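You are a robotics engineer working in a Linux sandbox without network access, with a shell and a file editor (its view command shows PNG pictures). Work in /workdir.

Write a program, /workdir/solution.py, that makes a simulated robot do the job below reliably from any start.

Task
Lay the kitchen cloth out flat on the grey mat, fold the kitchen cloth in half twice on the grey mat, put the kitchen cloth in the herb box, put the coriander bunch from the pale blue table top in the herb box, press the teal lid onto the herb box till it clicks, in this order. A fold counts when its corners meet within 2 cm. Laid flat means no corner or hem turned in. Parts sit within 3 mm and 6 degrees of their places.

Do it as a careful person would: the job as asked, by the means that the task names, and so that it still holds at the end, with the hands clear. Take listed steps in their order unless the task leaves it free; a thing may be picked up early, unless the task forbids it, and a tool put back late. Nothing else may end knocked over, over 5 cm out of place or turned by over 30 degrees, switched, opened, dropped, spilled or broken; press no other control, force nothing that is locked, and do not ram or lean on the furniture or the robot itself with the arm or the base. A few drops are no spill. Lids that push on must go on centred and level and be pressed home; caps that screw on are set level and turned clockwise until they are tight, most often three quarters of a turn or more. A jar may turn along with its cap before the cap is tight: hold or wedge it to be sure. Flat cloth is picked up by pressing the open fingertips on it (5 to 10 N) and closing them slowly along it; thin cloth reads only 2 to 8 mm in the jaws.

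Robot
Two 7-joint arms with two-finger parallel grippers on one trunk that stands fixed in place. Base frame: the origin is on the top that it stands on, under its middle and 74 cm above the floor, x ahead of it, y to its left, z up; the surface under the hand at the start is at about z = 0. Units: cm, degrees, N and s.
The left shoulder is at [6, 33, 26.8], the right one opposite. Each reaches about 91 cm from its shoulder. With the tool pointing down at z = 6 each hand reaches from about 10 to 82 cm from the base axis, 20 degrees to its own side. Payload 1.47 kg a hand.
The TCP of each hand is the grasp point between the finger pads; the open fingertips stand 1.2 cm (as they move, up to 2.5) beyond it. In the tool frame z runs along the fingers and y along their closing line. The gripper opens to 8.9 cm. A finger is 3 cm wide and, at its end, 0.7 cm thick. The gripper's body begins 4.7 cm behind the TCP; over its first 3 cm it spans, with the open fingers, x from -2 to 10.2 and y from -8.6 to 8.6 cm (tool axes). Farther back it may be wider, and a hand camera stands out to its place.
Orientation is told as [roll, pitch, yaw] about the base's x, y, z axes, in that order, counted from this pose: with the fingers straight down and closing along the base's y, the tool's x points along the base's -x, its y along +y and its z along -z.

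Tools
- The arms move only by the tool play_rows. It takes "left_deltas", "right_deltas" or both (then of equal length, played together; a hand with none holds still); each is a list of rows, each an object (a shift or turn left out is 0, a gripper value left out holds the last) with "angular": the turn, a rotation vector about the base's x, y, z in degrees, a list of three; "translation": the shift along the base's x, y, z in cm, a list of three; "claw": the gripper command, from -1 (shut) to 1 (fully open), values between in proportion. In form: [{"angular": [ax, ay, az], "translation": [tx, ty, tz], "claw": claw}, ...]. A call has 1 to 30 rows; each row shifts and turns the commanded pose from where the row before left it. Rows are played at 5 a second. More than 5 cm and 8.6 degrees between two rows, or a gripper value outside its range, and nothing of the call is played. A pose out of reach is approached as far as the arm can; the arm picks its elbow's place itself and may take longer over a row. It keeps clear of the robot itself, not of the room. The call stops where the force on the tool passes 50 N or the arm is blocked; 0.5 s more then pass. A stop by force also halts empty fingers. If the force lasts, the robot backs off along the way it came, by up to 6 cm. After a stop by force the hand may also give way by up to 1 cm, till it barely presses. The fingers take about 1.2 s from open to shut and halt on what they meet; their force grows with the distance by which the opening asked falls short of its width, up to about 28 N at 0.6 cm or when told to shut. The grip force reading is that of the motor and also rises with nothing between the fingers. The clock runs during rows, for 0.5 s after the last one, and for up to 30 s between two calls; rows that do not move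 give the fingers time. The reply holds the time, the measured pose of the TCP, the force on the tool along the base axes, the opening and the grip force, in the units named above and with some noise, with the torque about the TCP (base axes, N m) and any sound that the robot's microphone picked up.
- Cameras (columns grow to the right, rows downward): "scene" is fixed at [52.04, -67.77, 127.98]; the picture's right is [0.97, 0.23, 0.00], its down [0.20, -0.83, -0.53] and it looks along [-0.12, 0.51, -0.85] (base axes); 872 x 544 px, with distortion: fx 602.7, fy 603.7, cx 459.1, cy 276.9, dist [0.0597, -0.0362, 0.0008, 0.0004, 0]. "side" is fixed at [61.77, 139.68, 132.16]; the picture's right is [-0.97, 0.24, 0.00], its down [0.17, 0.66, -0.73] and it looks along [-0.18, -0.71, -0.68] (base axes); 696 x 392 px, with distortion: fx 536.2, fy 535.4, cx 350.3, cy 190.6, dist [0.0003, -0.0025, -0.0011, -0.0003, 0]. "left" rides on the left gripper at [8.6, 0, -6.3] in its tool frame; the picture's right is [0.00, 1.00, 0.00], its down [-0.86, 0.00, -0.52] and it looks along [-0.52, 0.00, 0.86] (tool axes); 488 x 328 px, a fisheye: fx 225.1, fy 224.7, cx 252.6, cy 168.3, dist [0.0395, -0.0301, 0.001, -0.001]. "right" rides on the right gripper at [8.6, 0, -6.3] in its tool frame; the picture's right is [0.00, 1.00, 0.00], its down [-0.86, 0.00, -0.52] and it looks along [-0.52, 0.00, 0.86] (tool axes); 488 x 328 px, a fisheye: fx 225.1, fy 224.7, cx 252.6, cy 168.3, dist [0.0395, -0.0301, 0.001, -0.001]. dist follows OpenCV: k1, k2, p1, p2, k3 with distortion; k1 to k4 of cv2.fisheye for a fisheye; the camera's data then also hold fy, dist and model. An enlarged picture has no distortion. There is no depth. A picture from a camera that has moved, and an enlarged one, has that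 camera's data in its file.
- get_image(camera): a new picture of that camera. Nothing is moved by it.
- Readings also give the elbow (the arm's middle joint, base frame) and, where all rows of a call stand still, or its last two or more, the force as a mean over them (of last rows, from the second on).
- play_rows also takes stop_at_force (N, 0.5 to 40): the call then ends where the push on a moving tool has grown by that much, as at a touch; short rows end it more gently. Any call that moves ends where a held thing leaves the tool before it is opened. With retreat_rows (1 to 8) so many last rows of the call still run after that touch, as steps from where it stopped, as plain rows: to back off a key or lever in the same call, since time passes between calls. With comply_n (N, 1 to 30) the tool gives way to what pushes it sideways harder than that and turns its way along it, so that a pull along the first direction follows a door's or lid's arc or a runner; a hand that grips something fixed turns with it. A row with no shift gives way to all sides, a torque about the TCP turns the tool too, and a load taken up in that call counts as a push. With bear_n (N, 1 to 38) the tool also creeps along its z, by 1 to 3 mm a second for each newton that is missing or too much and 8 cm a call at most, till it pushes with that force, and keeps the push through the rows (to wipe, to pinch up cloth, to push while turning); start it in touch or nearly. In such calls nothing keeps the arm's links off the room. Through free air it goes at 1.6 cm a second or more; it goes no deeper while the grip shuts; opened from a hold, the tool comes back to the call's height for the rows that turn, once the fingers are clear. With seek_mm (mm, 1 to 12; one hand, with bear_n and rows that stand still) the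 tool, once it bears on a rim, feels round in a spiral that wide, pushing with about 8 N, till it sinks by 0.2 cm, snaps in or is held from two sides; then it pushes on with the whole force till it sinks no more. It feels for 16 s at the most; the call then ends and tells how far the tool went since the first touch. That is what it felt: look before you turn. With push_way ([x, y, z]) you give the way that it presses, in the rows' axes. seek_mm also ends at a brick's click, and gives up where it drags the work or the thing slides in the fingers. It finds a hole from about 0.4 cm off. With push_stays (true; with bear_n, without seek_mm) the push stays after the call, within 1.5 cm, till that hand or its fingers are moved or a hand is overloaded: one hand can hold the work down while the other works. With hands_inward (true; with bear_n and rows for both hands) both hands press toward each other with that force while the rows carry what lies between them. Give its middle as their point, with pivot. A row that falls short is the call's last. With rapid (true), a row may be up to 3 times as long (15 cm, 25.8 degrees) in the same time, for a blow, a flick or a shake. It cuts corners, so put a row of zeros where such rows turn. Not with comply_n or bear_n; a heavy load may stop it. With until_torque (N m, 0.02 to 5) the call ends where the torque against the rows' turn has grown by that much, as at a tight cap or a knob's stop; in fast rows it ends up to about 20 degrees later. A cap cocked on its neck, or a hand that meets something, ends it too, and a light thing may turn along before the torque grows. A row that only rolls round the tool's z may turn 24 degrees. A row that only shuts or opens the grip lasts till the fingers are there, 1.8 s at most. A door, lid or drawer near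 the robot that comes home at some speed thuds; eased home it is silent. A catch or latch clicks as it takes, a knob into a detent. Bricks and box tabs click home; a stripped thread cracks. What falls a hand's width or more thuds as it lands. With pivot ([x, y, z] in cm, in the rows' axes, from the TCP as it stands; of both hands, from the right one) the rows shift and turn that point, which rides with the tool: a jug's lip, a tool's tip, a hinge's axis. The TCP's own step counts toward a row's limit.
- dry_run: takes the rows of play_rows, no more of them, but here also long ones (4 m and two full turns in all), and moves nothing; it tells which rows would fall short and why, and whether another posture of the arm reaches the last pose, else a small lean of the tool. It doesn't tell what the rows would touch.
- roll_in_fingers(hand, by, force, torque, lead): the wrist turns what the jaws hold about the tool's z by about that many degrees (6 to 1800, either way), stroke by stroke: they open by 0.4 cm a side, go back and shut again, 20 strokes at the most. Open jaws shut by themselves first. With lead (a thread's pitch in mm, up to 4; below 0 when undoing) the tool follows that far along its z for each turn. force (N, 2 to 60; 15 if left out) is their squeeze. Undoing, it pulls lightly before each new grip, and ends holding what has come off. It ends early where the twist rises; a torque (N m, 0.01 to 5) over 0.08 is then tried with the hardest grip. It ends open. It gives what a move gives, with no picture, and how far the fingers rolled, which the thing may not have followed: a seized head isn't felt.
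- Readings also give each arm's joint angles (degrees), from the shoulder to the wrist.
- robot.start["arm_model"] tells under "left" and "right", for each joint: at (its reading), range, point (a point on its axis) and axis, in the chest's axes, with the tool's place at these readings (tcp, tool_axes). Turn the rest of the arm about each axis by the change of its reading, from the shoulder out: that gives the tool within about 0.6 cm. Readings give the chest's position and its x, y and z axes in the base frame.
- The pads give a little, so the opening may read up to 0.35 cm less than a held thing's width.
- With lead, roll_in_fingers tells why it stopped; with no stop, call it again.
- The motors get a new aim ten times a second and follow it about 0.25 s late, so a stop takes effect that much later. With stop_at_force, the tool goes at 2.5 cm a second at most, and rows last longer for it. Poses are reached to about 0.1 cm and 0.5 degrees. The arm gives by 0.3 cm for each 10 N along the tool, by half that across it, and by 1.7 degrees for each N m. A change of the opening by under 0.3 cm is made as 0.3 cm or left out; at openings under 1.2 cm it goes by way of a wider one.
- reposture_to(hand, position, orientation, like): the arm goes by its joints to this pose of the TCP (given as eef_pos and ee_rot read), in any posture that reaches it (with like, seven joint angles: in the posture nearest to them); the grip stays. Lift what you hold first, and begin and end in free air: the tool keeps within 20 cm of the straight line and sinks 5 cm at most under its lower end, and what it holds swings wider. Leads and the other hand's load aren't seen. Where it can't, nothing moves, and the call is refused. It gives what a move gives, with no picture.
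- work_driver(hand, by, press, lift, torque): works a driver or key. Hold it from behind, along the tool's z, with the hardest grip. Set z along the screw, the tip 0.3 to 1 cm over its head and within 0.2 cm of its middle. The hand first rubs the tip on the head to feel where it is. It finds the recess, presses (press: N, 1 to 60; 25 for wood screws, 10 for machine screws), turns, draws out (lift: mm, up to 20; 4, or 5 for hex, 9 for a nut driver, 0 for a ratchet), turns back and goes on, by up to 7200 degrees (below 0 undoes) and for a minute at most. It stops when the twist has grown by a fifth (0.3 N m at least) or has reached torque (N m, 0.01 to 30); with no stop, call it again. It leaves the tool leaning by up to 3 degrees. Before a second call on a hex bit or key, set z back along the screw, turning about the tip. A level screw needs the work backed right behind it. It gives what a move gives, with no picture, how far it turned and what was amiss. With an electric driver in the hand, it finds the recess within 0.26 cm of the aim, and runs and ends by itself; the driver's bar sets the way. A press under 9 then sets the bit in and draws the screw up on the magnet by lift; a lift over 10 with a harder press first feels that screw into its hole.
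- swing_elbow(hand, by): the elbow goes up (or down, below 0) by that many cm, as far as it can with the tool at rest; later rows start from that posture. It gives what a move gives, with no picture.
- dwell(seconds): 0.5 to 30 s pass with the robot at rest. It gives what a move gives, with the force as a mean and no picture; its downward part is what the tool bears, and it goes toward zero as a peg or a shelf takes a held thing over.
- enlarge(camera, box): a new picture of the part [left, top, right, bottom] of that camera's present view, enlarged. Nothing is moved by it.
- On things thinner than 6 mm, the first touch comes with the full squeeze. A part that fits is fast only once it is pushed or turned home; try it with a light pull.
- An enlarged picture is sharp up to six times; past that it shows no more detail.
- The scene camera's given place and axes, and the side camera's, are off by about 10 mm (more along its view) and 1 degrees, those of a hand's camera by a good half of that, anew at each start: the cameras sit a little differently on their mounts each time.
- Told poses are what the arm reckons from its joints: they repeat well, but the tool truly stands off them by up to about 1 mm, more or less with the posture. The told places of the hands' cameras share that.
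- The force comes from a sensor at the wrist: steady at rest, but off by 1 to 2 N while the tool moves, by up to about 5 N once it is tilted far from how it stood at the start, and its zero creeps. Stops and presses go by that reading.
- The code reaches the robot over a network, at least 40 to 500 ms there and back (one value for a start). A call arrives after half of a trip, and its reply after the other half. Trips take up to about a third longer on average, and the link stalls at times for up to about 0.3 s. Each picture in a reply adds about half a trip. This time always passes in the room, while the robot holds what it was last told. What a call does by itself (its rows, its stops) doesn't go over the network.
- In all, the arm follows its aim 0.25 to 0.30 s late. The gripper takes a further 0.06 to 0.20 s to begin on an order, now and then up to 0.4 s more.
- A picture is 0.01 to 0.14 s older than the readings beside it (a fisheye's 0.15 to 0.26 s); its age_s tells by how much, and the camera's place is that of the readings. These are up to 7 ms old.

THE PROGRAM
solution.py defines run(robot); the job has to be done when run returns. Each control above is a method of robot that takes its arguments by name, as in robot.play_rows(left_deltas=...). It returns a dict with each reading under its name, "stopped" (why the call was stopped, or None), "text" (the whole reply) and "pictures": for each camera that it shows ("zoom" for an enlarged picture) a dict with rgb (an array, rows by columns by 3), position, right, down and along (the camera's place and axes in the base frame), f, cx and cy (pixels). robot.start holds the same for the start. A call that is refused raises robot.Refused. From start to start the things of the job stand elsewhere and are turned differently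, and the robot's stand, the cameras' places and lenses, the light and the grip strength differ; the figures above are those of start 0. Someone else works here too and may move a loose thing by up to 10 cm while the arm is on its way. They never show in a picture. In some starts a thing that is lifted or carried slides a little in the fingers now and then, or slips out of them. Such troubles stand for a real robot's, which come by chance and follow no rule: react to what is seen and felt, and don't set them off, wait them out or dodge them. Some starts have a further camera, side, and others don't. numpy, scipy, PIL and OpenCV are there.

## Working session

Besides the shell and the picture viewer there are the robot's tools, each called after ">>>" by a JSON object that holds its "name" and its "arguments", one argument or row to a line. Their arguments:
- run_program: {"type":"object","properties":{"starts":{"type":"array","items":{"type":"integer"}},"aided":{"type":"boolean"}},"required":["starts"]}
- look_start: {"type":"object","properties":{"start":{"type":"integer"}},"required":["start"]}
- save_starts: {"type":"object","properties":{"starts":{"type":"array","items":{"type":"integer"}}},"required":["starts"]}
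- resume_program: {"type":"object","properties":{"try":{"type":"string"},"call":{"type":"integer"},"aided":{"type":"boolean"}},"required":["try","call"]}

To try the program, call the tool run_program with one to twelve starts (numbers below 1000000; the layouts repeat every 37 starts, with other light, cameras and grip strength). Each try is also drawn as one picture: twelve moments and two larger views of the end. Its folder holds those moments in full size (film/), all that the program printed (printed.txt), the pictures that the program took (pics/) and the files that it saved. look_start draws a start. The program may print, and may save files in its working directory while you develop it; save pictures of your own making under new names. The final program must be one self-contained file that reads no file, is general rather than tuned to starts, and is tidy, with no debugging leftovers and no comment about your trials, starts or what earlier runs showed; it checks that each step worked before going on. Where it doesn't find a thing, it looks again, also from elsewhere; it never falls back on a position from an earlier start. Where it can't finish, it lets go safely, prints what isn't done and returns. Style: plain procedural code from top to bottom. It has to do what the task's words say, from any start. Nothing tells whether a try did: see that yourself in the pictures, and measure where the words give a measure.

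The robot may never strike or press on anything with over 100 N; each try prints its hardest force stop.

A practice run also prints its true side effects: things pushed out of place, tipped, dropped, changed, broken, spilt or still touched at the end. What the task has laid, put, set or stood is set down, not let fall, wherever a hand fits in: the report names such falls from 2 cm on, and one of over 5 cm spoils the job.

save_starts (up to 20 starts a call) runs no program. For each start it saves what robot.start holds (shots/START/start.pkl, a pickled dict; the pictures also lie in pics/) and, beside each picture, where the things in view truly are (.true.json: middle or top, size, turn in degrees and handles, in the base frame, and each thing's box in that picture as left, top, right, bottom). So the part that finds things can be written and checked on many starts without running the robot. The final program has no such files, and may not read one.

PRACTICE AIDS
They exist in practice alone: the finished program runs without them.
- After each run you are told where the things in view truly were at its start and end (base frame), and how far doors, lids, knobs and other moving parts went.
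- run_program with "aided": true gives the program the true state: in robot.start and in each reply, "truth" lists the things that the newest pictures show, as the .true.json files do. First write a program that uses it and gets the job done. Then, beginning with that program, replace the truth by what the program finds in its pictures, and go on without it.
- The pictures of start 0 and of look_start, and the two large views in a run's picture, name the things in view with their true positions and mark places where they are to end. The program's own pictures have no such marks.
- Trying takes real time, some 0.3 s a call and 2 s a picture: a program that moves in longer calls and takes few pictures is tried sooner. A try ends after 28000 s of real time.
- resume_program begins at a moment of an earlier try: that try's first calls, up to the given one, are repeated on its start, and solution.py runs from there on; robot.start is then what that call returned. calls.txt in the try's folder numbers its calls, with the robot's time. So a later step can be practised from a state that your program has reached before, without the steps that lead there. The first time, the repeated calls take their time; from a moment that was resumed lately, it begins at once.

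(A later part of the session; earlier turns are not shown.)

```bash
cd /workdir; ls; ls dev; wc -l dev/*.py; cat dev/core.py
```

```text
dev
pics
runs
shots
solution.py
start0
__pycache__
air0.py
batch.py
cal
cloth.py
cloth_v2.py
cloth_v3.py
cloth_v4.py
core.py
dbg.py
drive.py
exp.py
feas.py
folds.py
hang.py
kin.py
last.py
lib0.py
ls.py
mats.pkl
mont.py
notip.py
old_cloth.py
old_core.py
quad.py
shapes.py
show.py
study.py
things.py
tipeval.py
tipsdbg.py
tipshow.py
tri.py
tri2.py
x0.py
x1.py
zoomc.py
    35 dev/air0.py
    45 dev/batch.py
   541 dev/cloth.py
   486 dev/cloth_v2.py
   525 dev/cloth_v3.py
   528 dev/cloth_v4.py
   452 dev/core.py
    72 dev/dbg.py
    54 dev/drive.py
    64 dev/exp.py
    14 dev/feas.py
    39 dev/folds.py
    21 dev/hang.py
    34 dev/kin.py
     4 dev/last.py
    74 dev/lib0.py
     7 dev/ls.py
    10 dev/mont.py
    17 dev/notip.py
   295 dev/old_cloth.py
   422 dev/old_core.py
    12 dev/quad.py
    13 dev/shapes.py
    22 dev/show.py
    53 dev/study.py
    26 dev/things.py
    24 dev/tipeval.py
    27 dev/tipsdbg.py
    25 dev/tipshow.py
    17 dev/tri.py
    10 dev/tri2.py
    44 dev/x0.py
    28 dev/x1.py
    13 dev/zoomc.py
  4053 total
import cv2
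import numpy as np
from scipy import ndimage, optimize
from scipy.spatial.transform import Rotation

HANDS = ("left", "right")
DOWN = np.diag([-1.0, 1.0, -1.0])
WRIST = 24.7
FULL_WIDTH = 8.9
HAND_BALLS = np.array([[0, 0, 0.5, 2.8], [0, 3, -6, 4.0], [0, -3, -6, 4.0], [8.6, 0, -6.3, 2.8], [-0.5, 0, -12, 5.5],
                       [0, 0, -19, 5.0], [0, 0, -25, 5.5]])
STILL = {"translation": [0.0, 0.0, 0.0]}
now = {}


class Trouble(Exception):
    pass


class Clash(Trouble):
    pass


def unit(v):
    v = np.asarray(v, float)
    return v / max(np.linalg.norm(v), 1e-9)


def heading(v):
    return np.degrees(np.arctan2(v[1], v[0]))


def towards(angle):
    return np.array([np.cos(np.radians(angle)), np.sin(np.radians(angle))])


def wrap(angle, period=360.0):
    return (angle + period / 2) % period - period / 2


def axes_of(pose):
    lean = Rotation.from_rotvec([pose[5], -pose[4], 0], degrees=True)
    return (lean * Rotation.from_euler("z", pose[3], degrees=True)).as_matrix() @ DOWN


def shoulder(hand):
    return np.add(now["model"][hand]["point"][0], now["reading"]["chest position"])


def bearing(hand, xy):
    return heading(np.asarray(xy[:2]) - shoulder(hand)[:2])


def pose_of(hand):
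    reading = now["reading"]
    place = np.array(reading[hand + "_eef_pos"], float)
    turn = Rotation.from_euler("xyz", reading[hand + "_ee_rot"], degrees=True)
    fingers = turn.apply([0, 0, -1.0])
    lean = unit(fingers[:2]) * np.degrees(np.arccos(np.clip(-fingers[2], -1, 1)))
    rest = Rotation.from_rotvec([lean[1], -lean[0], 0], degrees=True).inv() * turn
    yaw = heading(rest.apply([1.0, 0, 0]))
    wrist = reading[hand + "_joint angles"][6] * np.sign(now["model"][hand]["axis"][6][2])
    guess = bearing(hand, place) + wrist - 180
    return np.r_[place, guess + wrap(yaw - guess), lean]


def span(hand, pose):
    fingers = axes_of(pose)[:, 2]
    arm = pose[:3] - WRIST * fingers - shoulder(hand)
    return np.linalg.norm(arm - 7.6 * unit(arm - fingers * (arm @ fingers)))


def aim(hand, xy, z, yaw, lean=(0, 0), period=360.0):
    middle = bearing(hand, xy) - 180
    pose = np.r_[xy[0], xy[1], z, middle + wrap(yaw - middle, period), lean]
    outward = towards(bearing(hand, xy))
    for _ in range(45):
        length = span(hand, pose)
        if 20 < length < 61:
            break
        pose[4:] += outward if length >= 61 else -outward
    return pose


def arm_balls(hand, pose):
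    """Balls (x, y, z, radius) that cover the hand and the forearm, with the elbow up."""
    axes, base = axes_of(pose), shoulder(hand)
    arm = pose[:3] - WRIST * axes[:, 2] - base
    wrist = arm - 7.6 * unit(arm - axes[:, 2] * (arm @ axes[:, 2]))
    length = np.linalg.norm(wrist)
    along = np.clip((length ** 2 + 29.8 ** 2 - 35.1 ** 2) / (2 * length), -29.8, 29.8)
    elbow = unit(wrist) * along + unit([0, 0, 1] - unit(wrist) * unit(wrist)[2]) * np.sqrt(29.8 ** 2 - along ** 2)
    forearm = np.c_[base + np.linspace(wrist, elbow, 5), np.full(5, 5.7)]
    return np.vstack([np.c_[pose[:3] + HAND_BALLS[:, :3] @ axes.T, HAND_BALLS[:, 3]], forearm])


def gap_between(first, second):
    return np.min(np.linalg.norm(first[:, None, :3] - second[None, :, :3], axis=2) - first[:, 3:] - second[:, 3])


def clearance(left_poses, right_poses):
    return min(gap_between(arm_balls("left", left), arm_balls("right", right))
               for left, right in zip(left_poses, right_poses))


def strain(hand, pose):
    """How awkward a pose is: 0 for an easy one, 1 and more for one to avoid."""
    twist = max(0, abs(pose[3] - bearing(hand, pose) + 180) - 100) / 35
    return twist ** 2 + np.abs(axes_of(pose)[2, :2]) @ [1.5, 5]


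def raised(pose, z):
    return np.r_[pose[:2], z, pose[3:]]


def claw_for(width):
    return float(np.clip(2 * width / FULL_WIDTH - 1, -1, 1))


def play(rows, **options):
    count = len(next(iter(rows.values())))
    for first in range(0, count, 30):
        part = {hand + "_deltas": steps[first:first + 30] for hand, steps in rows.items()}
        now["reading"] = now["robot"].play_rows(**part, **options)
        if now["reading"]["stopped"]:
            break
    return now["reading"]["stopped"]


def move(paths, speed=24.0, widths=None, **options):
    """Take the hands through their lists of poses in step."""
    count = max(map(len, paths.values()))
    paths = {hand: np.vstack([pose_of(hand), *path, *[path[-1]] * (count - len(path))]) for hand, path in paths.items()}
    legs = np.array([np.diff(path, axis=0) for path in paths.values()])
    turn = np.abs(legs[:, :, 3]) + np.linalg.norm(legs[:, :, 4:], axis=2)
    cost = np.maximum(np.linalg.norm(legs[:, :, :3], axis=2) * 5 / speed, turn / 8.3).max(axis=0)
    marks = np.r_[0, np.cumsum(cost + 1e-6)]
    ticks = np.linspace(0, marks[-1], int(np.ceil(marks[-1])) + 1)
    poses = {hand: np.stack([np.interp(ticks, marks, column) for column in path.T], axis=1)
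             for hand, path in paths.items()}
    both = [poses.get(hand, [pose_of(hand)] * len(ticks)) for hand in HANDS]
    if clearance(*both) < min(0, clearance(both[0][:1], both[1][:1])) - 0.5:
        raise Clash("the arms are in each other's way")
    rows = {hand: [] for hand in paths}
    for hand in paths:
        for before, after in zip(poses[hand], poses[hand][1:]):
            turn = Rotation.from_matrix(axes_of(after) @ axes_of(before).T).as_rotvec(degrees=True)
            row = {"translation": (after[:3] - before[:3]).tolist(), "angular": turn.tolist()}
            if widths and hand in widths:
                row["claw"] = claw_for(widths[hand])
            rows[hand].append(row)
    stopped = play(rows, **options)
    if stopped and "left the tool" in stopped and count == 1:
        move({hand: path[-1:] for hand, path in paths.items()}, speed, widths, **options)
    elif stopped and not options:
        raise Trouble(stopped)


def travel(goals, height=14.0, width=None):
    """Go up to a safe height, across, and down to the goal of each hand."""
    paths = {}
    for hand, goal in goals.items():
        here = pose_of(hand)
        start = here if here[2] > height else aim(hand, here, height, here[3], here[4:])
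        end = goal if goal[2] > height else aim(hand, goal, height, goal[3], goal[4:])
        paths[hand] = [start, *way_round(hand, start, end), goal]
    widths = None if width is None else dict.fromkeys(goals, width)
    for first in (paths, *({hand: path} for hand, path in paths.items())):
        try:
            move(first, widths=widths)
        except Clash:
            continue
        for hand in paths.keys() - first.keys():
            move({hand: paths[hand]}, widths=widths)
        return
    raise Clash("the arms are in each other's way")


def way_round(hand, start, end):
    """Poses from start to end that keep their distance from the hand's own shoulder."""
    base = shoulder(hand)[:2]
    least = min(24.0, *(np.linalg.norm(pose[:2] - base) for pose in (start, end)))
    poses = np.linspace(start, end, 7)[1:]
    for pose in poses:
        pose[:2] = base + unit(pose[:2] - base) * max(least, np.linalg.norm(pose[:2] - base))
    return poses


def set_jaws(hands, width):
    play({hand: [{"claw": claw_for(width)}] for hand in hands})


def rest(seconds):
    now["reading"] = now["robot"].dwell(seconds=seconds)


def backed(pose, distance):
    return np.r_[pose[:3] - distance * axes_of(pose)[:, 2], pose[3:]]


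def width_of(hand):
    return now["reading"][hand + "_width"]


def force_on(hand):
    return np.array(now["reading"][hand + "_wrist_force"])


def joints_for(hand, pose):
    model = now["model"][hand]
    side = np.sign(model["axis"][0][2])
    angle = bearing(hand, pose)
    return [side * angle, 0, 0, 100, 0, 90, side * (angle - pose[3] - 180)]


def settle_posture(hand, pose):
    angles = Rotation.from_matrix(axes_of(pose) @ DOWN).as_euler("xyz", degrees=True)
    now["reading"] = now["robot"].reposture_to(hand=hand, position=pose[:3].tolist(), orientation=angles.tolist(),
                                               like=[float(a) for a in joints_for(hand, pose)])


def project(picture, points):
    rays = np.asarray(points, float) - picture["position"]
    x, y, z = (rays @ picture[axis] for axis in ("right", "down", "along"))
    if picture.get("model") == "fisheye":
        radius = np.maximum(np.hypot(x, y), 1e-9)
        angle = np.arctan2(radius, z)
        scale = angle * np.polyval([*picture["dist"][3::-1], 1], angle ** 2) / radius
        scale = np.where(angle < 1.15, scale, 1e3)
        u, v = x * scale, y * scale
    else:
        z = np.maximum(z, 1e-3)
        u, v = x / z, y / z
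        if picture.get("model") == "radial":
            k1, k2, p1, p2, k3 = picture["dist"]
            r2 = np.minimum(u * u + v * v, 2)
            gain = np.polyval([k3, k2, k1, 1], r2)
            u, v = u * gain + 2 * p1 * u * v + p2 * (r2 + 2 * u * u), v * gain + p1 * (r2 + 2 * v * v) + 2 * p2 * u * v
    return np.stack([picture["f"] * u + picture["cx"], picture.get("fy", picture["f"]) * v + picture["cy"]], axis=-1)


def snap(camera):
    return now["robot"].get_image(camera=camera)["pictures"][camera]


CAMERA_IN_TOOL = np.array([8.6, 0.0, -6.3])
MAT_SIZE = (39.0, 35.0)
MAT_Z = 0.3


def corrected(picture, error=None):
    error = now["camera_error"][picture["hand"]] if error is None else error
    axes = np.stack([picture["right"], picture["down"], picture["along"]], axis=1)
    turned = axes @ Rotation.from_rotvec(error[3:], degrees=True).as_matrix()
    return dict(picture, position=picture["position"] + axes @ error[:3],
                right=turned[:, 0], down=turned[:, 1], along=turned[:, 2])


def sample(picture, points):
    """Colours at world points, and which of those points the picture shows."""
    pixels = project(picture, points).astype(np.float32)
    u, v = pixels[..., 0], pixels[..., 1]
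    height, width = picture["rgb"].shape[:2]
    colours = cv2.remap(picture["rgb"].astype(np.float32), u, v, cv2.INTER_LINEAR, borderMode=cv2.BORDER_REPLICATE)
    rays = np.asarray(points, float) - picture["position"]
    side, low, deep = (rays @ picture[axis] for axis in ("right", "down", "along"))
    fingers = (low > 0.17 * deep) & (np.abs(side) > 0.35 * deep) | (low > 0.62 * deep)
    return colours, (u > 1) & (u < width - 2) & (v > 1) & (v < height - 2) & ~fingers


def plane_view(picture, centre, half, step, origin, axes):
    """The picture laid out on a square of a plane; rows run along the plane's first axis and columns along its second."""
    ticks = np.arange(-half, half + step / 2, step)
    xy = np.stack(np.meshgrid(centre[0] + ticks, centre[1] + ticks, indexing="ij"), axis=-1)
    colours, seen = sample(picture, origin + xy @ axes)
    return {"rgb": colours, "seen": seen, "xy": xy, "step": step, "picture": picture}


def top_view(picture, centre, half, z, step):
    return plane_view(picture, centre, half, step, np.array([0, 0, z]), np.eye(3)[:2])


def tones(rgb):
    """Log brightness, red over blue, and red over green."""
    logs = np.log(rgb + 8.0)
    return logs.mean(axis=-1), logs[..., 0] - logs[..., 2], logs[..., 0] - logs[..., 1]


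def frame_of(angle):
    return np.array([towards(angle), towards(angle + 90)])


def side_points(size, margin, spacing):
    """Points along the sides of a centred rectangle, their outward normals and the numbers of their sides."""
    points, normals, sides = [], [], []
    for side, normal in enumerate(np.array([[1.0, 0], [0, 1], [-1, 0], [0, -1]])):
        reach = size[1 - side % 2] / 2 - margin
        for along in np.arange(-reach, reach + 1e-6, spacing):
            points.append(normal * size[side % 2] / 2 + along * np.abs(normal[::-1]))
            normals.append(normal)
            sides.append(side)
    return np.array(points), np.array(normals), np.array(sides)


def match_rectangle(view, field, size, gap):
    """The centre, turn and score of the rectangle across whose sides the field falls most evenly."""
    step, best = view["step"], (None, 0.0, -np.inf)
    points, normals, sides = side_points(size, 1.5, 1.5)
    pad = int(np.hypot(*size) / 2 / step + gap / step + 2)
    padded = np.pad(np.where(view["seen"], field, np.nan), pad, constant_values=np.nan).astype(np.float32)
    count = field.shape[0]
    for angle in range(0, 180, 3):
        totals = np.zeros((4, count, count), np.float32)
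        inner = np.round((points - gap * normals) @ frame_of(angle) / step).astype(int) + pad
        outer = np.round((points + gap * normals) @ frame_of(angle) / step).astype(int) + pad
        for (a, b), (c, d), side in zip(inner, outer, sides):
            drop = padded[a:a + count, b:b + count] - padded[c:c + count, d:d + count]
            totals[side] += np.nan_to_num(np.clip(drop, -1, 1)) / np.sum(sides == side)
        score = (totals.mean(axis=0) + totals.min(axis=0)) / 2
        index = np.unravel_index(np.argmax(score), score.shape)
        if score[index] > best[2]:
            best = (view["xy"][index], float(angle), float(score[index]))
    return best


def edge_points(picture, field_of, centre, angle, size, z, reach, least):
    """World points at which the field falls most steeply across the sides of a rectangle, with their sides."""
    points, normals, sides = side_points(size, 2.5, 0.5)
    offsets = np.arange(-reach, reach + 0.01, 0.05)
    lines = centre + (points[:, None] + offsets[None, :, None] * normals[:, None]) @ frame_of(angle)
    colours, seen = sample(picture, np.dstack([lines, np.full(lines.shape[:2], z)]))
    field = ndimage.gaussian_filter1d(field_of(colours), 1.0, axis=0)
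    fall = -ndimage.gaussian_filter1d(field, 4.0, axis=1, order=1) * 10
    peak = fall.argmax(axis=1)
    rows = np.arange(len(peak))
    good = seen.all(axis=1) & (fall[rows, peak] > least) & (peak > 2) & (peak < len(offsets) - 3)
    return np.c_[lines[rows, peak], np.full(len(rows), z)][good], sides[good]


def side_misfit(points, sides, centre, angle, size):
    local = (points[:, :2] - centre) @ frame_of(angle).T
    return local[np.arange(len(sides)), sides % 2] * np.where(sides < 2, 1, -1) - np.asarray(size)[sides % 2] / 2


def softened(misfit, slack):
    """Misfits with the large ones played down, for a fit that stray points do not pull off."""
    return np.sign(misfit) * slack * np.sqrt(np.log1p((misfit / slack) ** 2))


def to_plane(picture, rays, z):
    """Where rays, given in the camera's own axes, meet the plane at height z."""
    ways = rays @ np.stack([picture["right"], picture["down"], picture["along"]])
    return picture["position"] + ways * ((z - picture["position"][2]) / ways[:, 2:])


def rays_to(picture, points):
    return (points - picture["position"]) @ np.stack([picture["right"], picture["down"], picture["along"]], axis=1)


def mat_field(rgb):
    """High on the dark grey of the mat and low on the pale blue around it."""
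    light, warm, _ = tones(rgb)
    return (np.clip(warm, -0.5, 0.4) - light) / 0.25


def spot_mat(picture):
    view = top_view(picture, picture["position"], 60, MAT_Z, 0.8)
    field = cv2.GaussianBlur(mat_field(view["rgb"]), (0, 0), 0.6)
    return match_rectangle(view, field, MAT_SIZE, 1.3)


def calibrate(pictures, centre, angle):
    """Fit the mat's rectangle and the mounting errors of both hand cameras to the mat's edges in several views."""
    spread = np.tile([0.4, 0.4, 0.4, 0.5, 0.5, 0.5], 2)
    values = np.r_[centre, angle, MAT_SIZE, np.zeros(12)]

    def camera(picture, values):
        return corrected(picture, values[5:].reshape(2, 6)[HANDS.index(picture["hand"])])

    def misfit(values, edges, slack):
        off = np.concatenate([side_misfit(to_plane(camera(picture, values), rays, MAT_Z), sides, values[:2], values[2],
                                          values[3:5]) for picture, rays, sides in edges])
        return np.r_[softened(off, slack), 0.3 * values[5:] / spread, values[3:5] - MAT_SIZE]

    for reach, slack in ((3.0, 0.5), (1.4, 0.15), (0.8, 0.08)):
        edges = []
        for picture in pictures:
            view = camera(picture, values)
            points, sides = edge_points(view, mat_field, values[:2], values[2], values[3:5], MAT_Z, reach, 0.3)
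            edges.append((picture, rays_to(view, points), sides))
        fit = optimize.least_squares(misfit, values, args=(edges, slack), x_scale="jac")
        values = fit.x
    now["camera_error"] = dict(zip(HANDS, values[5:].reshape(2, 6)))
    return {"centre": values[:2], "angle": values[2], "size": values[3:5], "misfit": np.median(np.abs(fit.fun))}


def view_pose(hand, xy, height, yaw=180.0, lean=15.0):
    """A pose of the hand, as near as the arm gets, with its camera at this height over the place."""
    tilt = -lean * towards(yaw)
    offset = axes_of(np.r_[0, 0, 0, yaw, tilt]) @ CAMERA_IN_TOOL
    place = np.asarray(xy[:2]) - offset[:2]
    radius = np.linalg.norm(place - shoulder(hand)[:2])
    place = place + towards(bearing(hand, place)) * (np.clip(radius, 21, 68) - radius)
    return aim(hand, place, height - offset[2], yaw, tilt)


def shoot(hand, centre=None, half=None, z=0.0):
    """A picture from the hand's camera: all of its view, or enlarged on a square of the table."""
    if centre is None:
        return dict(snap(hand), hand=hand)
    pose = pose_of(hand)
    axes = axes_of(pose)
    lens = dict(now["lenses"][hand], position=pose[:3] + axes @ CAMERA_IN_TOOL, right=axes[:, 1],
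                down=axes @ [-0.856, 0, -0.516], along=axes @ [-0.516, 0, 0.856])
    ring = [[*(np.asarray(centre[:2]) + 1.05 * half * towards(angle)), z] for angle in range(0, 360, 15)]
    pixels = np.clip(project(lens, ring), 0, lens["rgb"].shape[1::-1])
    box = [int(v) for v in (*pixels.min(axis=0), *pixels.max(axis=0))]
    return dict(now["robot"].enlarge(camera=hand, box=box)["pictures"]["zoom"], hand=hand)


def park_pose(hand):
    """A place for the idle hand, high beside the mat."""
    middle = now["mat"]["centre"][1]
    return aim(hand, [36, max(middle + 36, 42) if hand == "left" else min(middle - 36, -10)], 33, -180)


def other(hand):
    return HANDS[1 - HANDS.index(hand)]


def look(hand, centre, half, z=MAT_Z, height=38.0, yaw=180.0):
    """Park the other hand, bring this one over the place and take an enlarged picture of it."""
    travel({other(hand): park_pose(other(hand)), hand: view_pose(hand, centre, height, yaw)}, width=FULL_WIDTH)
    return shoot(hand, centre, half, z)


def survey():
    """Bring both arms into a posture with the elbows up, find the mat and true up the hand cameras on its edges."""
    pictures = []
    for hand, y in (("left", 42), ("right", -10)):
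        settle_posture(hand, aim(hand, [40, y], 45, -180, (20, 0)))
    for hand in HANDS:
        pictures.append(shoot(hand))
    centre, angle, score = max(map(spot_mat, pictures), key=lambda found: found[2])
    now["mat"] = {"centre": centre}
    views = []
    for hand in HANDS:
        middle = bearing(hand, centre) - 180
        for turn, height in ((-100, 36), (0, 38), (100, 32)):
            views.append(look(hand, centre, 28, height=height, yaw=middle + turn))
    now["mat"] = calibrate(pictures + views, centre, angle)
    return pictures
```

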